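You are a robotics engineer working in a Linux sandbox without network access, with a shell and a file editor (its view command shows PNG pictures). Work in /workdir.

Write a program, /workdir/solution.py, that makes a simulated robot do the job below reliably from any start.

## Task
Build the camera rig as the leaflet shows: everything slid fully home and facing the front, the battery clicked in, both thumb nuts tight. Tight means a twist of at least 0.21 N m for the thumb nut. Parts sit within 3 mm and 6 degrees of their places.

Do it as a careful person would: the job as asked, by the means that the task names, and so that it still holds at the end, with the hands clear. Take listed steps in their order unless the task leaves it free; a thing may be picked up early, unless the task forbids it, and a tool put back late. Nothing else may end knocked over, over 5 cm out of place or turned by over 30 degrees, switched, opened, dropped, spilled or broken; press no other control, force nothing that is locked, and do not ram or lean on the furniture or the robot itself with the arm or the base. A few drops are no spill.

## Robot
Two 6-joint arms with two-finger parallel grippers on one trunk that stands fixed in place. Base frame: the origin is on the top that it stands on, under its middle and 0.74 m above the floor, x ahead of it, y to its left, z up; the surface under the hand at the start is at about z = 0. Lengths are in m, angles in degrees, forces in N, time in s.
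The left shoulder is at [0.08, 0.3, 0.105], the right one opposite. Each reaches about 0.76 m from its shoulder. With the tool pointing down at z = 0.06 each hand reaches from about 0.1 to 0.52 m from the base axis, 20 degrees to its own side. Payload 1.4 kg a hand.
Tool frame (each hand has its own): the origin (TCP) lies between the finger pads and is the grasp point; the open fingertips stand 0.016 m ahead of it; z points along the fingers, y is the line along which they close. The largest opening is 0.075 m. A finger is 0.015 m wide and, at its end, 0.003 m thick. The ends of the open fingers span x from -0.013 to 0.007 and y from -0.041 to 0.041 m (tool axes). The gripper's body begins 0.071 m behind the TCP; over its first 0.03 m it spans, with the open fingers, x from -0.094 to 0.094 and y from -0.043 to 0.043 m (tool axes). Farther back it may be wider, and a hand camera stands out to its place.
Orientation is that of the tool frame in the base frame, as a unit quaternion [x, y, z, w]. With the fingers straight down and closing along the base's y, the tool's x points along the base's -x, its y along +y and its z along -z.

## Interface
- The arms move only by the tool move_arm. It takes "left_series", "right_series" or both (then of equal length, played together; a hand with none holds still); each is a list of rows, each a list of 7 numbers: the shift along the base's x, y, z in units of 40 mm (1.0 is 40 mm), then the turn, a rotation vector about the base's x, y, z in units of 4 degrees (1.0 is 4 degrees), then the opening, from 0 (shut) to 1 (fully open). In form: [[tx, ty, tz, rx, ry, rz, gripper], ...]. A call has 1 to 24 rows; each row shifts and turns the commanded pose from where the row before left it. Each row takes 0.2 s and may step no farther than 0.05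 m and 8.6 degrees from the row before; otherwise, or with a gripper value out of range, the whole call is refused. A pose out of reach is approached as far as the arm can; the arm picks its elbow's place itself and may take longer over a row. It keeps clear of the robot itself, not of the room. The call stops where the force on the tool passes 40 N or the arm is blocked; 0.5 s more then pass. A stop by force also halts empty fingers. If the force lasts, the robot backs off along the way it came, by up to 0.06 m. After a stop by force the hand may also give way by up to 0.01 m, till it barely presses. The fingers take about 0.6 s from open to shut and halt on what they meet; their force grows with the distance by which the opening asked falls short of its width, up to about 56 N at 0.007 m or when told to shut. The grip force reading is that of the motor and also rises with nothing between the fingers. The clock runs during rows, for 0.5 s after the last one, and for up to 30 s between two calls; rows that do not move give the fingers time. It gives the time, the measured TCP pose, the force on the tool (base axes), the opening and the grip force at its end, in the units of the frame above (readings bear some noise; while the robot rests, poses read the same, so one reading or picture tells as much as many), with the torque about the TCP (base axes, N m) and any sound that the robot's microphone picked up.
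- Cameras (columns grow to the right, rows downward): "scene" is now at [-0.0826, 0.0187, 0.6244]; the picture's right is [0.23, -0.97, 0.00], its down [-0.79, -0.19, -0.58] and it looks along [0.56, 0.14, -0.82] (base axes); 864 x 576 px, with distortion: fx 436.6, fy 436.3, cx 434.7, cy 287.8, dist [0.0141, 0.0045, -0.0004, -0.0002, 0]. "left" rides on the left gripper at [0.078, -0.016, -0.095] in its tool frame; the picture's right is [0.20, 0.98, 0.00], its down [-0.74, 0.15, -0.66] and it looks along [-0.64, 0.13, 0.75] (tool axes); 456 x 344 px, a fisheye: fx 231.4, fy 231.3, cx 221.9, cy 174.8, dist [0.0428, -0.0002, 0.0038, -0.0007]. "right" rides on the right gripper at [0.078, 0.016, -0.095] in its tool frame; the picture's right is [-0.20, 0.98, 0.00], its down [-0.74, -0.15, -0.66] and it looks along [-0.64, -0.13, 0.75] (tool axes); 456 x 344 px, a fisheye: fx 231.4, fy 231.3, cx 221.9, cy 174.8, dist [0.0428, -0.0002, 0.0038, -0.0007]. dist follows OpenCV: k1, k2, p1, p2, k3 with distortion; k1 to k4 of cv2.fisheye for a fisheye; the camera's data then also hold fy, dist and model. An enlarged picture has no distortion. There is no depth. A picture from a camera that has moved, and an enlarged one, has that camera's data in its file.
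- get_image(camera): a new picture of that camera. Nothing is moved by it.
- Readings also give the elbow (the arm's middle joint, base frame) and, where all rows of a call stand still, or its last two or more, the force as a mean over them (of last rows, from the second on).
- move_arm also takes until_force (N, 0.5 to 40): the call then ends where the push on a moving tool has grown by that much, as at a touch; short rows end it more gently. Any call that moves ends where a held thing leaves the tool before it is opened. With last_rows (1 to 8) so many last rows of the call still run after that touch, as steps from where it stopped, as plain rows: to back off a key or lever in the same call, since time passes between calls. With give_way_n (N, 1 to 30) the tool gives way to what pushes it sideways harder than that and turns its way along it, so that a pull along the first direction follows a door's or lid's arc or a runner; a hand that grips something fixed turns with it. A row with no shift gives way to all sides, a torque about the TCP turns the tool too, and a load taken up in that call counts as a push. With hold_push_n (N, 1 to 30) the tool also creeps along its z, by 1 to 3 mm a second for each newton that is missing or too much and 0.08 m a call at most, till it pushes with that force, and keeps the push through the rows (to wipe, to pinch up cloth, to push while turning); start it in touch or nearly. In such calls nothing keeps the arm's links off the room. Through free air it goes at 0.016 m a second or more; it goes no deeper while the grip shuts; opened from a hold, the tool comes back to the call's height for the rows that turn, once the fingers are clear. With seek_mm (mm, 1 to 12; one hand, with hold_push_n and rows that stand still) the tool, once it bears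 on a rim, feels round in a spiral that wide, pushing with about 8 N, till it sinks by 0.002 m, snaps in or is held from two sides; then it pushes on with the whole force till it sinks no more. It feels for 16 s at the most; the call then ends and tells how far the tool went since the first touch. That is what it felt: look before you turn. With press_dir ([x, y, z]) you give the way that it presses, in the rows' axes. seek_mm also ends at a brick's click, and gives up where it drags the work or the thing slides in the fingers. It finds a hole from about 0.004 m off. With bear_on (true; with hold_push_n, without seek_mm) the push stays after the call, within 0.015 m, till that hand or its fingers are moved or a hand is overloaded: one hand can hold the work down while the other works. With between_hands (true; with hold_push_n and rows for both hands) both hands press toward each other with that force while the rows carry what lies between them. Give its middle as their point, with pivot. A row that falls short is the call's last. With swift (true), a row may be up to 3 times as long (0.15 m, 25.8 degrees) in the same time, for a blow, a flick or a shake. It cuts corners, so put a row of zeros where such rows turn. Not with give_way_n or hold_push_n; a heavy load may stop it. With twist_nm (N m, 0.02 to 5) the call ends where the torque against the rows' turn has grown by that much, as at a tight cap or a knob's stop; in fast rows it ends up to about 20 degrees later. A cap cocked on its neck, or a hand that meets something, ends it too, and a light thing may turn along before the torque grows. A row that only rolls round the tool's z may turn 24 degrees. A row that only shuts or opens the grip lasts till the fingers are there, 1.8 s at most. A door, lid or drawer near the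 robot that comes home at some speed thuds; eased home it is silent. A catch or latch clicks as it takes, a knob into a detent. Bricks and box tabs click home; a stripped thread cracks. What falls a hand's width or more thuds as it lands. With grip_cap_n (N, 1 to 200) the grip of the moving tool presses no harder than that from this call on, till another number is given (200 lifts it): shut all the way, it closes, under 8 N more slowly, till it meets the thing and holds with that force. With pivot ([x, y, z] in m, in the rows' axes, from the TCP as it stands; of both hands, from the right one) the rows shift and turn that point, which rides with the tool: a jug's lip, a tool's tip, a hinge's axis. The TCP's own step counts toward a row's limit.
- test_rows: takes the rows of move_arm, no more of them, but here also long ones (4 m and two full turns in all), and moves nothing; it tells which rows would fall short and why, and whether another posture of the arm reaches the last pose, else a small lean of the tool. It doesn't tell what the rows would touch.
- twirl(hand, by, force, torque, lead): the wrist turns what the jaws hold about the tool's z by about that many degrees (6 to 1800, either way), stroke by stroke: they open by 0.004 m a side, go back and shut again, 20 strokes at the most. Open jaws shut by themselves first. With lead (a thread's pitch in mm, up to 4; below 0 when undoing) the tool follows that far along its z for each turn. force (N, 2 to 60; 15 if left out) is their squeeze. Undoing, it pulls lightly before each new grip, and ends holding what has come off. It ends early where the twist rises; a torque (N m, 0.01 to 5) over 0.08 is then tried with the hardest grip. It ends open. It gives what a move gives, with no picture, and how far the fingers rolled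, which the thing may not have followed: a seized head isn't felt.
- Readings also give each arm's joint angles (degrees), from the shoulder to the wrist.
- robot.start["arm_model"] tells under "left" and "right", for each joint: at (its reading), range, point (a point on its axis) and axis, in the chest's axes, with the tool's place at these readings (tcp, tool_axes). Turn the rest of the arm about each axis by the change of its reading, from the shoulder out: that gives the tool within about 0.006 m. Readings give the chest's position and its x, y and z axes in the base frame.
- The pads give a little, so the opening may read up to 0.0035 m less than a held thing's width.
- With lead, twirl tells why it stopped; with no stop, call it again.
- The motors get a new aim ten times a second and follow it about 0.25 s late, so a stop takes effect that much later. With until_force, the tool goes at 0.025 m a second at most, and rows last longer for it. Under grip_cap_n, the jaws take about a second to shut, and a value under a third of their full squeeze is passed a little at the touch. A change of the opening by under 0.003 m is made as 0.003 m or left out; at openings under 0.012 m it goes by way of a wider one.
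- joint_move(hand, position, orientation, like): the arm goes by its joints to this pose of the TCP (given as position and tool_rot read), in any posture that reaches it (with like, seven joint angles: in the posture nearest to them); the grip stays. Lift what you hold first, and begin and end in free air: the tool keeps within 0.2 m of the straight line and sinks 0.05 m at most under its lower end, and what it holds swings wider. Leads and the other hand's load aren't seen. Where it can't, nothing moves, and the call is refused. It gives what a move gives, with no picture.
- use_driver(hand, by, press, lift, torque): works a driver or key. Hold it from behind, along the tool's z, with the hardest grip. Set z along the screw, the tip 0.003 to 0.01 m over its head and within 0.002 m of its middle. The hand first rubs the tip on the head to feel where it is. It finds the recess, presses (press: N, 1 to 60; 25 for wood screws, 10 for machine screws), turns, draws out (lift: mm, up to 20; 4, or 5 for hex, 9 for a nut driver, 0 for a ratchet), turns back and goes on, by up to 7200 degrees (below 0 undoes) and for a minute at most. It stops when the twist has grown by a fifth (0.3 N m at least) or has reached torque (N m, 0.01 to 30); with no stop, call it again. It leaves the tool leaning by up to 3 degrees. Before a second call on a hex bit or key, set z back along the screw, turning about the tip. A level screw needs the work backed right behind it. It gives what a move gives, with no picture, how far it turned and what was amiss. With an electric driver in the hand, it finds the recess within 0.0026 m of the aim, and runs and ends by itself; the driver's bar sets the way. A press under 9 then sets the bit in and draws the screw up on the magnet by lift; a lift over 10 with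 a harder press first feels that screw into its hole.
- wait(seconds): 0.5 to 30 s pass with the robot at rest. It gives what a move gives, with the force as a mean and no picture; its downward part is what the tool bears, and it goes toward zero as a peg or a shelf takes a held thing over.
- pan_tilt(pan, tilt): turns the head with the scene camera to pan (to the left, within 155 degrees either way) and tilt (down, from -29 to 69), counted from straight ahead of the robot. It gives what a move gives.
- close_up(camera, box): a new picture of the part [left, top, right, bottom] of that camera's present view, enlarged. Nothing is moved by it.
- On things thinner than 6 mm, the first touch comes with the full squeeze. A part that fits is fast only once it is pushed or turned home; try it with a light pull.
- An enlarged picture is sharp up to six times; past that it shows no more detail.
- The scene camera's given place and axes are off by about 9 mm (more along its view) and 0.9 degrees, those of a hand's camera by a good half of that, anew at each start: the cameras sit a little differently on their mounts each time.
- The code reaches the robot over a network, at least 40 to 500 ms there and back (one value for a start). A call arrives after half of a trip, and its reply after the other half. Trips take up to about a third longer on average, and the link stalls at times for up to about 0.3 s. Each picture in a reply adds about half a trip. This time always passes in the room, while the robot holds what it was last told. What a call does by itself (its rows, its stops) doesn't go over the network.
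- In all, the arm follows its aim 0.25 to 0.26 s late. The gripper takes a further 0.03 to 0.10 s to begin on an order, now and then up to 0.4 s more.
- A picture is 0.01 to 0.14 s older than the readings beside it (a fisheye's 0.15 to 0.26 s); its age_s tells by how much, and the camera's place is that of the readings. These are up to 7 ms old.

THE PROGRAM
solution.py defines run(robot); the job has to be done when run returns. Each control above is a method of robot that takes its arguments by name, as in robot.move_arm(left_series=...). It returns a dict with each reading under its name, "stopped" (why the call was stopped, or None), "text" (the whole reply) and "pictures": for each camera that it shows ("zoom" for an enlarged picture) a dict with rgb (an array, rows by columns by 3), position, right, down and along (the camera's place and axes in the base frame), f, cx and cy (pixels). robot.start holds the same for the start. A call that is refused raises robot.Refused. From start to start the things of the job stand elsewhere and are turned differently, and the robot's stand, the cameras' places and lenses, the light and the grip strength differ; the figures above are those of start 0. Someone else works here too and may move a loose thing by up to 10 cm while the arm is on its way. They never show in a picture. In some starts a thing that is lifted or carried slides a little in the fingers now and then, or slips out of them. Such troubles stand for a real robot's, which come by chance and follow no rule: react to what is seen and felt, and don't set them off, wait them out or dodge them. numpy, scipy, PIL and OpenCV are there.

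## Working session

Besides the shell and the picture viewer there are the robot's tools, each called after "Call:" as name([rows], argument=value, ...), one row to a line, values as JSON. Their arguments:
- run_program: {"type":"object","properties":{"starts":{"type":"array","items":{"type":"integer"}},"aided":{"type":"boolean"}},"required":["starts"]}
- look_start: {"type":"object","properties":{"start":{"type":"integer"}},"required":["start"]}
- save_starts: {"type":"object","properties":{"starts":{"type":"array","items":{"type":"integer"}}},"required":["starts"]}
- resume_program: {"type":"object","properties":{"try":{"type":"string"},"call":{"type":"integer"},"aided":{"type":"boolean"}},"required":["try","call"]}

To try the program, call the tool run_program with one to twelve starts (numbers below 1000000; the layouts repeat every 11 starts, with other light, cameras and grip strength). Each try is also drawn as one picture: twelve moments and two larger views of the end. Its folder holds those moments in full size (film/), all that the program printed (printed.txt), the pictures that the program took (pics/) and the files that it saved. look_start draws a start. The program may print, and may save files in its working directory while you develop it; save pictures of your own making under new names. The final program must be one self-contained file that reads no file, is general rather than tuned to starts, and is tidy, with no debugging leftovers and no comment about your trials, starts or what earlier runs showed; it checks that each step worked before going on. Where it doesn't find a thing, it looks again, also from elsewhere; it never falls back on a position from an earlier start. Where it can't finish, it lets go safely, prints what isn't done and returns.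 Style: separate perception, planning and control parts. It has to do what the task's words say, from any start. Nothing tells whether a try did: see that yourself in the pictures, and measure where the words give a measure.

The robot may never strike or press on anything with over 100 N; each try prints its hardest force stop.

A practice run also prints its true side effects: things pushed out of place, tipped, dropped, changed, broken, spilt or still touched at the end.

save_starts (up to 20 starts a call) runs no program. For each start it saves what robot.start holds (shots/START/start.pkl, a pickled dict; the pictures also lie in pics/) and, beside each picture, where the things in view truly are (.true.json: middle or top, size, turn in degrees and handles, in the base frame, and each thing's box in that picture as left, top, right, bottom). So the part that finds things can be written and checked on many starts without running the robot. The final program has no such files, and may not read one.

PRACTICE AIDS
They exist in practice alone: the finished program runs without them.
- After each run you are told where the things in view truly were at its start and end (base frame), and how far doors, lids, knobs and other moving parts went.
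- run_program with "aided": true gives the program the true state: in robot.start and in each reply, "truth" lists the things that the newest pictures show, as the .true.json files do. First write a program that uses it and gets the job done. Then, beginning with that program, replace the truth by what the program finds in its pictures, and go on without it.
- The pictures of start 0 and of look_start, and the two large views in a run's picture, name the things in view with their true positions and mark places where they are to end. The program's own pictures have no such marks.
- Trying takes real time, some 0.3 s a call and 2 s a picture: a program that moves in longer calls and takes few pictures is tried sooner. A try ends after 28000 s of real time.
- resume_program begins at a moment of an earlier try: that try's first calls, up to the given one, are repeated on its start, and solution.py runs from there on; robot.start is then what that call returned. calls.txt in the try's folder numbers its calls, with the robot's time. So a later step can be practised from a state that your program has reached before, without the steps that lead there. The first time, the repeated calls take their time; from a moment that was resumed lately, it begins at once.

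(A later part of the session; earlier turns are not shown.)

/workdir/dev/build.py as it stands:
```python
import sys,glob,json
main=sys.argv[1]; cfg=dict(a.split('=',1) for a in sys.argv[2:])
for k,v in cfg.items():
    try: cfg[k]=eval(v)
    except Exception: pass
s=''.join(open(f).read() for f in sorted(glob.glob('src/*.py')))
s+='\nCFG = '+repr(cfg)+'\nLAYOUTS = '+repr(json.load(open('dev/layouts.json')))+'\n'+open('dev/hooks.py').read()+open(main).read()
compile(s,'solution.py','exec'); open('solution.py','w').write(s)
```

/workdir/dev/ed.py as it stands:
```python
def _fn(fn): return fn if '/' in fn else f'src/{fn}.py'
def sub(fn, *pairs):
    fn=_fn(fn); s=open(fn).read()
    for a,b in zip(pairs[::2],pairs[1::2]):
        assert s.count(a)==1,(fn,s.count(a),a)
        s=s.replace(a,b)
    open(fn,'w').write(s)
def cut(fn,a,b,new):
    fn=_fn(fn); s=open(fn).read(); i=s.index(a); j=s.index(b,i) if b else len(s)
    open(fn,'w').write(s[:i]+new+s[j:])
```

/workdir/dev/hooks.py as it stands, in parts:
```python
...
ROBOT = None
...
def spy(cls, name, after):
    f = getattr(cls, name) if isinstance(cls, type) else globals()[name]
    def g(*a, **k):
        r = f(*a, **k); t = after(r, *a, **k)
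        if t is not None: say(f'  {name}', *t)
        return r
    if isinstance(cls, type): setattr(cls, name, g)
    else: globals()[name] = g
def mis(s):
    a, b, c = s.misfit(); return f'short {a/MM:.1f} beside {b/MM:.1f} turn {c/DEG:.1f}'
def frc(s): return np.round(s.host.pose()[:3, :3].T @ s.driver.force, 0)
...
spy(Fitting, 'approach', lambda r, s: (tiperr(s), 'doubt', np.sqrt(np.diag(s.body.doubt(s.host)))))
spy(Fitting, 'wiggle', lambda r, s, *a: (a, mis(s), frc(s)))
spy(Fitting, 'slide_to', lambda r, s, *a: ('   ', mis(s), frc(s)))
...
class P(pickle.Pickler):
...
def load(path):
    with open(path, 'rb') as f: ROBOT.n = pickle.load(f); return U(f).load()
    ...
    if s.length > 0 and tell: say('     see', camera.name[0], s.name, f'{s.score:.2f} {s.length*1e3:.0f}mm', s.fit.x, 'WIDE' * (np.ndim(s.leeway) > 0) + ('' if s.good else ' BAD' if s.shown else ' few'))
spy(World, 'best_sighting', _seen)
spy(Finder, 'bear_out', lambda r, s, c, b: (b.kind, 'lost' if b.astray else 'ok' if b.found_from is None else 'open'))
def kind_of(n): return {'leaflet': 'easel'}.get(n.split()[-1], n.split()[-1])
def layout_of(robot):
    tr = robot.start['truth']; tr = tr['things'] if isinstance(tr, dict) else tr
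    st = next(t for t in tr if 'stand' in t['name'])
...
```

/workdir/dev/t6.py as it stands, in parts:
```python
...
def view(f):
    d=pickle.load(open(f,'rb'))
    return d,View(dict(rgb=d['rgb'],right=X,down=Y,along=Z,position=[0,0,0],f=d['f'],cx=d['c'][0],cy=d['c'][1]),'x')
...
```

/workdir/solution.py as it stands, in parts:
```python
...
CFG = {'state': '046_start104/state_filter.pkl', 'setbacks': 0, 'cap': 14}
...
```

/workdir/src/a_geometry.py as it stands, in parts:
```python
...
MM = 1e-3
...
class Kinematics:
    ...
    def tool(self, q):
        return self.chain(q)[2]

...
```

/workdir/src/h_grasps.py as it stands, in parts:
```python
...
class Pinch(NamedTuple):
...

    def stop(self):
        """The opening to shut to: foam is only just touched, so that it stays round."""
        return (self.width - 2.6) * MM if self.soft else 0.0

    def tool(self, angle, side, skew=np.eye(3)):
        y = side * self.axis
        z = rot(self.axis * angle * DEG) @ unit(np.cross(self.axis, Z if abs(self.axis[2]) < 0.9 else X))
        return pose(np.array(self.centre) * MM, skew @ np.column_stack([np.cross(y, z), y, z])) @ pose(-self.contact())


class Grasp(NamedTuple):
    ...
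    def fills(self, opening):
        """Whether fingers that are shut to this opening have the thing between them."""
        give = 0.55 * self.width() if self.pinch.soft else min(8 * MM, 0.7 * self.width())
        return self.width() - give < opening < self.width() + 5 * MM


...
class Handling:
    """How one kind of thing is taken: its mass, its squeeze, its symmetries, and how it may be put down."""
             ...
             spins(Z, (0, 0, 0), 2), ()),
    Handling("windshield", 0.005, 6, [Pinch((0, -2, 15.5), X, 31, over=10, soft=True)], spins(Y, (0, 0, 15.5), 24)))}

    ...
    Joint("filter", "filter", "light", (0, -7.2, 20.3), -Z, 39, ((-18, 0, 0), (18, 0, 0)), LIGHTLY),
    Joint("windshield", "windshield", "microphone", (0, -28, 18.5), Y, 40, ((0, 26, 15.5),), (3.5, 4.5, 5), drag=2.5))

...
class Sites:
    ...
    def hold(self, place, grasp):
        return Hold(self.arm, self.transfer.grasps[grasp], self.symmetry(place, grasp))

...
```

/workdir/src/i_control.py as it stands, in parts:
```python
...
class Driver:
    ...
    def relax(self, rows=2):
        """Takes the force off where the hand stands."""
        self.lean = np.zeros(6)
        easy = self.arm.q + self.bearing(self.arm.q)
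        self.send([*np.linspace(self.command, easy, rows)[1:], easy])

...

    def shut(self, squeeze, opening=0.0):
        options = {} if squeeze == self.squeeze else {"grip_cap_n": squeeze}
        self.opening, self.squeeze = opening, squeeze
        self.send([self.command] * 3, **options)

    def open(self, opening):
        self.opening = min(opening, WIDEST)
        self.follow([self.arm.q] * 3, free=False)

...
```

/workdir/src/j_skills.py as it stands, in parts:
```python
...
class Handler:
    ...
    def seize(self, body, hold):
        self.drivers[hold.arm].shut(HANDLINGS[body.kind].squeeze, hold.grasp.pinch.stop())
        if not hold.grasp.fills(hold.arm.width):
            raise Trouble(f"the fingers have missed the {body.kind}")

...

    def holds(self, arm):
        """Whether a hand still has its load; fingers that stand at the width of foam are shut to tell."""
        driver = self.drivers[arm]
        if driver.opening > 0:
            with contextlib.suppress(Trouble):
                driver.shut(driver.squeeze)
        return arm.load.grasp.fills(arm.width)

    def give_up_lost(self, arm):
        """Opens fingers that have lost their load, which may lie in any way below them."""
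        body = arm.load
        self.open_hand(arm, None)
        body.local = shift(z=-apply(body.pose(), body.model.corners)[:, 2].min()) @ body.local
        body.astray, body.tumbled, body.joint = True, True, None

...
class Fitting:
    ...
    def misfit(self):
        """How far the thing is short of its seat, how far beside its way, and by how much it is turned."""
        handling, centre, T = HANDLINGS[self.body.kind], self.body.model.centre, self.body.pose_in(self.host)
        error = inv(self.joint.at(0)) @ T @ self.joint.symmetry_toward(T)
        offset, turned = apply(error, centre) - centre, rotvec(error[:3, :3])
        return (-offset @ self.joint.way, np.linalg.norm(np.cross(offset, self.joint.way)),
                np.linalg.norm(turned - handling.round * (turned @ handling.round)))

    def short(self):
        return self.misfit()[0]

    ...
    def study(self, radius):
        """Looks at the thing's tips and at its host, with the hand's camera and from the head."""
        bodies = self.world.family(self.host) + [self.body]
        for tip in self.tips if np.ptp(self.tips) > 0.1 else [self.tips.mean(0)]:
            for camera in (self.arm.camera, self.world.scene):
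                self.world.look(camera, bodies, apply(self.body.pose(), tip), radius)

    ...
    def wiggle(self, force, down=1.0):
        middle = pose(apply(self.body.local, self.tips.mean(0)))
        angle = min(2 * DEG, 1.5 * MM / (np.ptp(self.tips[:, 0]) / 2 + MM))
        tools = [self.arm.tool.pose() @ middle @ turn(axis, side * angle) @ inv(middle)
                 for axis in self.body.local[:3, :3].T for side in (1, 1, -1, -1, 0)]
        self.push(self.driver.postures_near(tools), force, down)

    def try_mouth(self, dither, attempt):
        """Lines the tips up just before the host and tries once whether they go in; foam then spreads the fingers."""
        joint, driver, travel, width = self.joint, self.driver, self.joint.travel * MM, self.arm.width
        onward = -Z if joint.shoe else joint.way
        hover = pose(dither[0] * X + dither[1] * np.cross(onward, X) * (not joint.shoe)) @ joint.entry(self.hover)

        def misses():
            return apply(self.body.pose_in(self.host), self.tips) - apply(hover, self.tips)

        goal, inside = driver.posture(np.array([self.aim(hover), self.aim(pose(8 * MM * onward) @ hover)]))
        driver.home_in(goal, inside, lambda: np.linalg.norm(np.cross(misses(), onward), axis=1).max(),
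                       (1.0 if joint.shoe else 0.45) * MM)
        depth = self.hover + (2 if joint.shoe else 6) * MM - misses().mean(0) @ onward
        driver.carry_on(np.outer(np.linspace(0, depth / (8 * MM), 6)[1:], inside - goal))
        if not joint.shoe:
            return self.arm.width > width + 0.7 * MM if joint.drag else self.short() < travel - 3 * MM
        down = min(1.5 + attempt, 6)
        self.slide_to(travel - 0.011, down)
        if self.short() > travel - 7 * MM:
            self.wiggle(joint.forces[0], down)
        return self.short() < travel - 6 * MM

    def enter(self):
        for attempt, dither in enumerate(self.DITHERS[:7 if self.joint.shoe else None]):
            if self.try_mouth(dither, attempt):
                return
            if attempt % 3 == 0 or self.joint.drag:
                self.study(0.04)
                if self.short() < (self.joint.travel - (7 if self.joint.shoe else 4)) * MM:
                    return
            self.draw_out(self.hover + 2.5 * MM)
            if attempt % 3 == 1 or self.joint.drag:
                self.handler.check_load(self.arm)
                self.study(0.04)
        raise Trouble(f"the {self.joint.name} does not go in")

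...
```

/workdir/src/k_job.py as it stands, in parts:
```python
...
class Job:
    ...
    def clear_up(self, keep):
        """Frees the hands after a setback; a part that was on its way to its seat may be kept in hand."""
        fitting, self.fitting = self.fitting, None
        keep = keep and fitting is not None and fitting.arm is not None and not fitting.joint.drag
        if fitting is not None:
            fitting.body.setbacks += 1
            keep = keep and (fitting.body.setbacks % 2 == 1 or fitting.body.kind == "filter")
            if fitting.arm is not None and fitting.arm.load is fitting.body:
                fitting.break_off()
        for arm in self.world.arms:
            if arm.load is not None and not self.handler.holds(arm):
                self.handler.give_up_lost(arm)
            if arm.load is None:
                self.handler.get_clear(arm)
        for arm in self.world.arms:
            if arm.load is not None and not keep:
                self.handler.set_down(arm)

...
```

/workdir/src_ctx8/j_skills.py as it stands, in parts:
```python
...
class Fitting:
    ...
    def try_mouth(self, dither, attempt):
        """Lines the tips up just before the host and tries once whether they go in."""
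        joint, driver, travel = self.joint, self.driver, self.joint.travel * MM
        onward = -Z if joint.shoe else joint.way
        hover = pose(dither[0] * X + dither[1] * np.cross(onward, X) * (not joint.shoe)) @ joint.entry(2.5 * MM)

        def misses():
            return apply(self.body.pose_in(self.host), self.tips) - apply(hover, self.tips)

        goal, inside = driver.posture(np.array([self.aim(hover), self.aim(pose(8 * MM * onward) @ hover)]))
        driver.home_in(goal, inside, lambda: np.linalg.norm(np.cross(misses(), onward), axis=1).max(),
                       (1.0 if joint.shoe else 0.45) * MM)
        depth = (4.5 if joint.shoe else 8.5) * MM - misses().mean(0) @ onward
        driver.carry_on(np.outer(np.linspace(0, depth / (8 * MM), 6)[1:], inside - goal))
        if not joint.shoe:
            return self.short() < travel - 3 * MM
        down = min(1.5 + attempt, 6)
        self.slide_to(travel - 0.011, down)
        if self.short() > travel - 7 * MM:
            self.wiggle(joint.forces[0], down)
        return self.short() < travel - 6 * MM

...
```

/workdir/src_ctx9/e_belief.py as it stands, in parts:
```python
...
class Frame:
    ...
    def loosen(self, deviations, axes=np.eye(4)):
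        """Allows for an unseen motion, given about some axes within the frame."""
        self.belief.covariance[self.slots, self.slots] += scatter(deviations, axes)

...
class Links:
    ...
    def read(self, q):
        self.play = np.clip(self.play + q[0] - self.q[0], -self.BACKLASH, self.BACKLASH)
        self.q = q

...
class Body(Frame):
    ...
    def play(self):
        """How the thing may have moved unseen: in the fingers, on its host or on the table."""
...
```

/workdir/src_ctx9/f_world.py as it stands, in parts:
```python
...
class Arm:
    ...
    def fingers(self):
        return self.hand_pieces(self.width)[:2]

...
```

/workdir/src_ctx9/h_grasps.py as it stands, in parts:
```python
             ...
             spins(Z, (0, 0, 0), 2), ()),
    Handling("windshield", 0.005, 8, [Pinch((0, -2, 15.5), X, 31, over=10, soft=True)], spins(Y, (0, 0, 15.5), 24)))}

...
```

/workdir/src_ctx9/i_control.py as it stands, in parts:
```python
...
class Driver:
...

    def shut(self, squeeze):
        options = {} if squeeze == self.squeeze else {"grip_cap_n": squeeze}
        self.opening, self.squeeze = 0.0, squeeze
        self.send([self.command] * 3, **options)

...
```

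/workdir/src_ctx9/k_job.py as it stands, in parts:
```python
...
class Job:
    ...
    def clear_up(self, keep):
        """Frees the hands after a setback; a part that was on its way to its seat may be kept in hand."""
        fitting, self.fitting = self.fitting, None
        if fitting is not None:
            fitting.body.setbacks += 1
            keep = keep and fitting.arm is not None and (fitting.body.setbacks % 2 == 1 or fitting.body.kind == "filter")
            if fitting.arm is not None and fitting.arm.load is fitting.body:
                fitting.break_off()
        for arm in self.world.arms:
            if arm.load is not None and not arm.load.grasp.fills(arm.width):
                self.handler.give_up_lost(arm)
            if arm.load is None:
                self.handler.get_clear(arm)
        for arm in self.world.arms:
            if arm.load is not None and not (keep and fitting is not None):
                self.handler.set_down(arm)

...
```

```bash
cd /workdir && cat > /tmp/e3.py <<'E'
exec(open('dev/ed.py').read())
sub('i_control', """    def shut(self, squeeze, opening=0.0):""", """    def shut(self, squeeze):""", "self.opening, self.squeeze = opening, squeeze", "self.opening, self.squeeze = 0.0, squeeze")
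cut('h_grasps', "    def stop(self):", "    def tool(self, angle", "")
sub('h_grasps', 'Handling("windshield", 0.005, 6,', 'Handling("windshield", 0.005, 8,')
cut('j_skills', "    def holds(self, arm):", "    def give_up_lost", "")
sub('j_skills', ", hold.grasp.pinch.stop())", ")")
sub('k_job', "not self.handler.holds(arm)", "not arm.load.grasp.fills(arm.width)",
"""        keep = keep and fitting is not None and fitting.arm is not None and not fitting.joint.drag
""", """        keep = keep and fitting is not None and fitting.arm is not None
""")
sub('j_skills', '''whether they go in; foam then spreads the fingers."""
        joint, driver, travel, width = self.joint, self.driver, self.joint.travel * MM, self.arm.width
''', '''whether they go in."""
        joint, driver, travel = self.joint, self.driver, self.joint.travel * MM
''',
"""        if not joint.shoe:
            return self.arm.width > width + 0.7 * MM if joint.drag else self.short() < travel - 3 * MM
""", """        if not joint.shoe:
            return self.work_on(attempt) if joint.drag else self.short() < travel - 3 * MM
""",
"""    def try_mouth(self, dither, attempt):""", '''    def is_spread(self):
        """Whether foam in the fingers is round, as it is once its host is inside."""
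        return self.arm.width > self.body.grasp.width() - 2.5 * MM

    def work_on(self, attempt):
        """Rocks the flattened mouth of foam on its host, harder and harder, till it spreads."""
        for force in np.array(self.joint.forces) + min(attempt / 2, 1.5):
            if self.is_spread() or self.short() < (self.joint.travel - 14) * MM:
                break
            self.wiggle(force)
        self.driver.relax()
        self.body.loosen(0.5 * np.sqrt(np.diag(self.body.play())))
        self.study(0.05)
        return self.is_spread() and self.misfit()[1] < 5 * MM

    def try_mouth(self, dither, attempt):''',
"""            if attempt % 3 == 0 or self.joint.drag:
""", """            if attempt % 3 == 0 and not self.joint.drag:
""",
"self.DITHERS[:7 if self.joint.shoe else None]", "self.DITHERS[:7 if self.joint.shoe or self.joint.drag else None]")
sub('h_grasps', "(3.5, 4.5, 5), drag=2.5", "(3, 4, 5), drag=2.5")
sub('dev/hooks.py', "spy(World, 'best_sighting', _seen)", """spy(World, 'best_sighting', _seen)
def _dump(s, w, view, camera, body):
    if body.kind == CFG.get('dump') and s.shown:
        with open(f'dump{ROBOT.n:04d}.pkl', 'wb') as f: pickle.dump(ROBOT.n, f); P(f).dump((w, view, camera, body, cv2.imencode('.jpg', view.rgb, [1, 97])[1]))
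spy(World, 'best_sighting', _dump)""", "spy(Fitting, 'wiggle', lambda r, s, *a: (a, mis(s), frc(s)))", "spy(Fitting, 'wiggle', lambda r, s, *a: (float(a[0]), mis(s), frc(s), f'w {s.arm.width/MM:.1f}'))")
E
python3 /tmp/e3.py && sed -n '/^class View/,/^class Edges/p' src/d_vision.py | head -60 && python3 dev/build.py dev/m10.py state=046_start104/state_filter.pkl setbacks=3 dump=windshield
```

```text
class View:
    """A picture with its lens and with the camera's place as the robot gives it."""

    def __init__(self, picture, camera):
        self.camera, self.rgb = camera, np.asarray(picture["rgb"])
        axes = np.array([picture["right"], picture["down"], picture["along"]], float).T
        self.given = pose(picture["position"], Rotation.from_matrix(axes).as_matrix())
        self.f = float(picture["f"])
        self.scale = np.array([self.f, picture.get("fy", self.f)], float)
        self.centre = np.array([picture["cx"], picture["cy"]], float)
        self.lens, self.dist = picture.get("model"), picture.get("dist")
        self.size = np.array(self.rgb.shape[1::-1])
        self._levels = []

    def project(self, points):
        """Pixels of points given in the camera's own axes."""
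        z = points[..., 2:]
        if self.lens == "fisheye":
            radius = np.linalg.norm(points[..., :2], axis=-1, keepdims=True) + 1e-12
            angle = np.minimum(np.arctan2(radius, z), 1.5)
            flat = points[..., :2] / radius * angle * np.polyval([*self.dist[::-1], 1], angle ** 2)
        else:
            flat = points[..., :2] / np.maximum(z, 1e-3)
            if self.lens is not None:
                k1, k2, p1, p2, k3 = self.dist
                square = (flat ** 2).sum(-1, keepdims=True)
                skew = 2 * flat * (flat @ [p2, p1])[..., None] + square * [p2, p1]
                flat = flat * np.polyval([k3, k2, k1, 1], square) + skew
        return flat * self.scale + self.centre

    def shows(self, pixels, border=2.0):
        inside = ((pixels > border) & (pixels < self.size - 1 - border)).all(-1)
        if self.lens == "fisheye":
            inside &= np.linalg.norm(pixels - self.centre, axis=-1) < 1.08 * self.f - border
        return inside

    def level(self, n):
        """The picture's log colours, halved n times."""
        if not self._levels:
            self._levels.append(np.log(cv2.GaussianBlur(self.rgb.astype(np.float32), (0, 0), 0.7) + DARK_FLOOR))
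        while len(self._levels) <= n:
            self._levels.append(cv2.pyrDown(self._levels[-1]))
        return self._levels[n]

    def sample(self, pixels, n=0):
        """Log colours at pixels (..., 2) of the full picture."""
        at = (pixels / 2 ** n).astype(np.float32).reshape(len(pixels), -1, 2)
        found = cv2.remap(self.level(n), at, None, cv2.INTER_LINEAR, borderMode=cv2.BORDER_REPLICATE)
        return found.reshape(pixels.shape[:-1] + (3,))


DARK_FLOOR = 12.0


def trace(models, poses, eye, rays):
    """What rays from an eye hit first: distances, normals, log colours and the models' numbers."""
    t = np.where(rays[:, 2] < -1e-3, -(eye[2] + 0.3 * MM) / np.minimum(rays[:, 2], -1e-3), np.inf)
    normals, which = np.tile(Z, (len(rays), 1)), np.full(len(rays), -1)
    colours = np.where(t[:, None] < 1.2, np.array(TABLE_COLOUR, float), np.nan)
    for i, (model, T) in enumerate(zip(models, poses)):
```

Call:
resume_program(try="046_start104", call=832)

```text
start 104: the program ran to its end; ended at 1832 s after 119 calls; force stops 0; side effects: none; picture: runs/058_start104/film.png
truly, at the start (base frame, m): rig stand middle [0.427, 0.301, 0.082], turned -89.0 degrees; compact camera middle [0.453, 0.545, 0.035], turned -3.0 degrees; lens hood middle [0.278, 0.607, 0.025], turned -20.0 degrees; wooden grip middle [0.416, 0.763, 0.048], turned 52.0 degrees; wooden grip middle [0.181, 0.18, 0.048], turned 27.0 degrees; top bar middle [0.202, 0.373, 0.009], turned -82.0 degrees; camera light middle [0.465, 0.039, 0.03], turned 14.0 degrees; colour filter middle [0.382, 0.075, 0.034], turned -85.0 degrees; shotgun microphone middle [0.317, 0.048, 0.024], turned 13.0 degrees; foam windshield middle [0.483, -0.107, 0.015],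 turned 158.0 degrees; camera battery middle [0.356, 0.533, 0.008], turned 6.0 degrees; thumb nut middle [0.411, 0.463, 0.008], turned -126.0 degrees; thumb nut middle [0.292, 0.268, 0.008], turned 46.0 degrees; filter holder middle [0.382, 0.075, 0.011], turned -85.0 degrees
truly, at the end (base frame, m): rig stand middle [0.418, 0.293, 0.082], turned -80.0 degrees; compact camera middle [0.406, 0.291, 0.075], turned -80.0 degrees; lens hood middle [0.37, 0.285, 0.079], turned -80.0 degrees; wooden grip middle [0.441, 0.19, 0.087], turned -64.0 degrees; wooden grip middle [0.405, 0.397, 0.087], turned 26.0 degrees; top bar middle [0.411, 0.292, 0.144], turned -80.0 degrees; camera light middle [0.413, 0.339, 0.177], turned -80.0 degrees; colour filter middle [0.406, 0.337, 0.195], turned -80.0 degrees; shotgun microphone middle [0.424, 0.249, 0.171], turned -82.0 degrees; foam windshield middle [0.396, 0.245, 0.18], turned -82.0 degrees; camera battery middle [0.427, 0.266, 0.104], turned 100.0 degrees; thumb nut middle [0.405, 0.397, 0.154], turned -15.0 degrees; thumb nut middle [0.44, 0.19, 0.154], turned -79.0 degrees
Setback: the windshield does not sit as it should.
Setback: there is no free way for the right arm.
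The rig is built.
```

```bash
cd /workdir && sed -n '/seize/,$p' runs/058*/log.txt | grep -vE "see . (stand|bar|micr|cam|hood|ligh|filt)|few" | sed -E 's/ +/ /g' | cut -c1-130; python3 dev/build.py dev/m10.py state=046_start105/state_filter.pkl setbacks=3 dump=windshield
```

```text
845 seize 24.1/31 6.1
847 see r windshield 0.98 320mm [0.4 -0.4 -0.1 0.0 -0.1 -0.1] 
847 check_load [1.7 -0.1 -2.8 0.1 0.2 -0.0]
850 see r windshield 1.05 320mm [0.5 0.3 -0.1 -0.0 -0.1 0.0] 
850 check_load [1.4 -0.2 -2.5 0.1 0.2 -0.0]
851 see r windshield 0.88 324mm [-0.2 0.2 0.2 0.3 0.0 0.3] 
852 see r windshield 1.02 318mm [0.2 0.1 -0.1 0.1 -0.0 0.0] 
855 see r windshield 0.99 265mm [0.3 -0.0 -0.1 -0.1 -0.2 0.1] 
856 approach [[0.8, -49.4, 0.1]] doubt [0.6 0.5 0.4 0.4 0.9 0.4]
857 home_in 0.25
859 wiggle 3 short 31.5 beside 1.9 turn 1.8 [ 5. -8. -1.] w 24.1
860 wiggle 4 short 26.0 beside 1.9 turn 4.4 [ 1. -8. -1.] w 24.1
861 wiggle 5 short 18.0 beside 0.3 turn 8.3 [ 1. -8. -1.] w 30.2
863 see r windshield 0.92 245mm [-0.8 -3.2 -0.2 2.9 0.0 -12.2] WIDE
864 try_mouth 0 True [[3.8, -30.2, 1.9]] [-1. 0. 2.] w 30.2
865 slide_to short 7.5 beside 0.6 turn 3.9 [ 3. -6. -2.]
866 slide_to short 7.3 beside 1.4 turn 2.1 [ 9. -13. 1.]
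867 wiggle 3 short 3.2 beside 2.7 turn 3.4 [ 5. -10. 0.] w 30.2
868 slide_to short 3.6 beside 2.4 turn 2.6 [ 9. -14. 1.]
869 wiggle 4 short -2.8 beside 2.3 turn 4.9 [ 6. -11. -0.] w 30.2
871 advance short 0.8 beside 2.5 turn 4.6
872 see r windshield 0.96 188mm [0.1 0.2 -0.1 0.2 0.0 0.0] 
873 slide_to short 3.0 beside 1.5 turn 3.1 [ 5. -11. 3.]
874 wiggle 3 short -7.1 beside 1.8 turn 5.4 [ 4. -9. -2.] w 30.2
876 advance short -5.7 beside 2.5 turn 5.1
877 see r windshield 0.98 185mm [0.7 -0.6 0.1 -0.6 -0.0 0.6] 
885 home_in 3.80
887 square_up short 2.0 beside 4.2 turn 3.6 [ 6. -8. 13.]
890 see r windshield 0.97 234mm [2.2 0.2 4.6 -2.8 -0.0 2.6] 
891 see s windshield 0.06 138mm [-0.3 -0.1 -0.4 0.1 -0.1 -0.2] BAD
891 sight windshield True short 0.9 beside 5.1 turn 5.0
891 TROUBLE the windshield does not sit as it should
891 ===== windshield cpu 6 11:53:09
892 plan_leg windshield r(0, -2, 15.5)72deg cost 1.8 seat
896 overlook False
896 plan_leg windshield r(0, -2, 15.5)72deg cost 1.8 seat
898 overlook True
900 see r windshield 1.07 201mm [-9.2 -6.6 -9.7 3.7 -0.4 0.5] WIDE
902 see r windshield 1.07 206mm [-1.2 0.3 -1.6 0.6 0.1 -0.4] 
904 reach [-0.1 -0.7 -0.1 -0.1 0.1 0.1]
907 see r windshield 0.85 191mm [-0.4 4.1 -7.7 3.7 -0.0 0.2] WIDE
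907 check_load [5.8 0.1 -6.2 -0.1 -3.5 0.1]
907 TROUBLE there is no free way for the right arm
907 ===== windshield cpu 11 11:53:41
911 see r windshield 1.11 198mm [5.0 7.5 3.8 -3.0 -0.3 1.6] WIDE
912 see s windshield 1.25 56mm [-1.7 -0.5 1.3 0.3 -0.9 0.5] 
912 sight windshield True short 10.1 beside 2.2 turn 1.5
915 see r windshield 1.20 202mm [1.5 -2.0 -2.1 -0.2 0.1 1.0] 
917 see r windshield 1.20 202mm [0.5 0.8 -1.1 0.3 -0.0 -0.2] 
919 reach [-0.8 0.1 -1.2 -0.2 -0.2 0.2]
920 regrasp short 10.3 beside 2.8 turn 2.2
921 slide_to short 1.4 beside 3.8 turn 0.6 [ 4. -2. -0.]
922 slide_to short -4.3 beside 2.8 turn 0.4 [ 3. -2. 1.]
924 advance short -6.2 beside 4.1 turn 0.4
925 see r windshield 1.05 188mm [-0.3 0.2 0.1 -0.4 0.0 -0.3] 
928 home_in 0.70
930 square_up short -2.5 beside 2.1 turn 3.4 [ 2. -2. 1.]
933 see r windshield 1.31 200mm [0.2 -3.2 -2.4 1.0 0.0 0.5] 
934 see s windshield 0.94 119mm [0.2 1.7 1.0 -0.9 -0.2 -0.3] 
934 sight windshield True short 0.0 beside 1.3 turn 0.8
939 sight camera True short 1.3 beside 1.7 turn 0.6
940 sight hood True short 0.1 beside 1.0 turn 1.3
941 sight light True short 1.3 beside 0.6 turn 1.0
942 sight microphone True short 2.5 beside 0.8 turn 2.9
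945 go_to_lookout 31 left [0.42 0.28 0.3 ]
947 sight microphone True short 1.1 beside 0.8 turn 2.4
948 sight filter True short -0.9 beside 1.0 turn 4.0
949 see s windshield 0.89 207mm [0.7 -1.1 1.1 2.5 0.0 0.3] 
949 sight windshield True short 1.7 beside 0.8 turn 2.7
951 FINISHED ['camera', 'battery', 'hood', 'left grip', 'right grip', 'top bar', 'left nut', 'right nut', 'light', 'microphone', '
```

Call:
resume_program(try="046_start105", call=835)

```text
start 105: the program ran to its end; ended at 1999 s after 85 calls; force stops 0; side effects: none; picture: runs/059_start105/film.png
truly, at the start (base frame, m): rig stand middle [0.407, 0.159, 0.082], turned -135.0 degrees; compact camera middle [0.553, 0.317, 0.035], turned -166.0 degrees; lens hood middle [0.528, 0.456, 0.025], turned 108.0 degrees; wooden grip middle [0.693, 0.392, 0.048], turned 50.0 degrees; wooden grip middle [0.16, -0.058, 0.048], turned 81.0 degrees; top bar middle [0.268, 0.426, 0.009], turned -127.0 degrees; camera light middle [0.09, -0.102, 0.03], turned -56.0 degrees; colour filter middle [0.243, 0.019, 0.034], turned -123.0 degrees; shotgun microphone middle [0.264, -0.097, 0.024], turned -170.0 degrees; foam windshield middle [0.105, 0.153, 0.015], turned -17.0 degrees; camera battery middle [0.422, 0.411, 0.008], turned 123.0 degrees; thumb nut middle [0.343, 0.273, 0.008], turned -114.0 degrees; thumb nut middle [0.245, 0.145, 0.008], turned -112.0 degrees; filter holder middle [0.243, 0.019, 0.011], turned -123.0 degrees; rig leaflet middle [0.575, -0.01, 0.273], turned -135.0 degrees
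truly, at the end (base frame, m): rig stand middle [0.406, 0.16, 0.082], turned -135.0 degrees; compact camera middle [0.398, 0.169, 0.075], turned -135.0 degrees; lens hood middle [0.372, 0.194, 0.079], turned -135.0 degrees; wooden grip middle [0.484, 0.231, 0.087], turned -23.0 degrees; wooden grip middle [0.335, 0.083, 0.087], turned 93.0 degrees; top bar middle [0.401, 0.165, 0.144], turned -135.0 degrees; camera light middle [0.44, 0.19, 0.177], turned -134.0 degrees; colour filter middle [0.435, 0.195, 0.195], turned -134.0 degrees; shotgun microphone middle [0.373, 0.129, 0.171], turned -135.0 degrees; foam windshield middle [0.353, 0.149, 0.18], turned -135.0 degrees; camera battery middle [0.39, 0.137, 0.104], turned 45.0 degrees; thumb nut middle [0.484, 0.231, 0.154], turned -94.0 degrees; thumb nut middle [0.335, 0.082, 0.154], turned 128.0 degrees
The rig is built.
```

```bash
cd /workdir && sed -n '/seize/,$p' runs/059*/log.txt | grep -vE "see . (stand|bar|micr|cam|hood|ligh|filt)|few" | sed -E 's/ +/ /g' | cut -c1-130
```

```text
844 seize 23.0/31 8.3
846 see l windshield 0.94 308mm [-0.2 0.2 -0.8 0.3 -0.2 -0.8] 
846 check_load [0.4 0.2 0.7 0.3 -0.0 -0.6]
849 see l windshield 1.03 319mm [-0.3 0.2 0.5 0.0 -0.3 -0.4] 
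849 check_load [0.3 0.3 1.0 0.5 -0.0 -0.8]
850 see s windshield 0.93 326mm [1.1 -0.1 0.7 0.3 -0.4 0.0] 
857 see l windshield 1.09 354mm [0.6 -0.8 4.0 -0.0 0.0 0.8] 
857 plan_leg windshield r(0, -2, 15.5)15deg cost 2.7 seat
863 see r windshield 0.96 191mm [-1.4 2.4 1.7 0.1 0.1 -0.5] 
863 see r holder 0.81 189mm [-0.2 -0.6 -0.1 -0.1 0.1 0.3] 
863 overlook True
865 see r windshield 1.14 227mm [-0.0 0.5 3.4 0.1 0.0 0.2] 
867 see r windshield 1.10 324mm [-0.4 0.3 0.8 -0.4 -0.0 0.2] 
868 reach [-0.6 -0.3 -0.8 0.2 -0.1 0.0]
869 seize 23.0/31 8.5
871 see r windshield 0.96 306mm [0.6 0.4 0.7 0.1 0.1 0.3] 
871 check_load [-0.3 -0.2 0.3 -0.1 -0.0 0.2]
875 see r windshield 0.99 306mm [0.2 -0.0 -0.0 -0.2 -0.2 0.4] 
875 check_load [-0.4 -0.3 0.4 0.0 0.2 0.2]
876 see r windshield 1.12 269mm [-1.1 0.9 0.2 0.7 -0.1 6.9] WIDE
877 see r windshield 0.96 214mm [0.9 0.1 -0.0 0.5 -0.2 -0.7] 
878 see s windshield 1.04 132mm [-4.2 -0.6 0.2 -0.3 0.8 -8.2] WIDE
880 see r windshield 0.93 270mm [0.4 -0.2 -0.1 -0.0 0.1 0.9] 
881 see s windshield 1.09 120mm [0.3 -0.1 -0.0 -0.1 0.6 -0.1] 
881 approach [[-0.9, -49.6, -6.8]] doubt [0.6 0.3 0.4 0.4 1.0 0.5]
889 home_in 0.83
891 wiggle 3 short 33.5 beside 2.9 turn 1.1 [-4. -6. -0.] w 23.0
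892 wiggle 4 short 28.4 beside 6.3 turn 3.5 [-3. -7. -1.] w 30.4
894 see r windshield 1.02 152mm [3.2 -0.5 -0.1 -0.4 0.0 9.3] 
895 see s windshield 1.05 115mm [-5.0 -2.6 0.1 0.0 -0.0 2.2] WIDE
895 try_mouth 0 True [[0.0, -20.4, -0.5]] [-0. 1. -1.] w 30.4
896 slide_to short 6.5 beside 2.0 turn 1.7 [ 1. -0. -0.]
897 slide_to short -3.3 beside 2.2 turn 1.8 [-5. -5. -1.]
899 advance short -3.1 beside 1.5 turn 1.7
900 see r windshield 0.96 161mm [3.6 1.6 0.1 -0.1 0.0 3.4] 
904 home_in 0.37
906 square_up short -2.4 beside 2.6 turn 3.1 [ 1. -1. -1.]
909 see r windshield 1.25 180mm [3.9 -1.9 -0.2 0.3 -0.0 1.3] 
910 see s windshield 0.93 164mm [-2.0 0.1 1.1 -0.5 0.0 -1.7] 
910 sight windshield True short -0.3 beside 0.4 turn 1.6
915 sight camera True short 0.5 beside 0.8 turn 0.1
916 sight hood True short 0.0 beside 0.7 turn 0.2
917 sight light True short 0.2 beside 0.7 turn 1.1
918 sight microphone True short 1.2 beside 0.7 turn 0.8
919 sight filter True short -0.8 beside 1.0 turn 1.8
920 see s windshield 0.85 209mm [1.4 -0.6 1.5 0.3 0.2 0.9] 
920 sight windshield True short 0.1 beside 1.0 turn 0.4
920 FINISHED ['camera', 'battery', 'hood', 'left grip', 'right grip', 'top bar', 'left nut', 'right nut', 'light', 'microphone', '
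```

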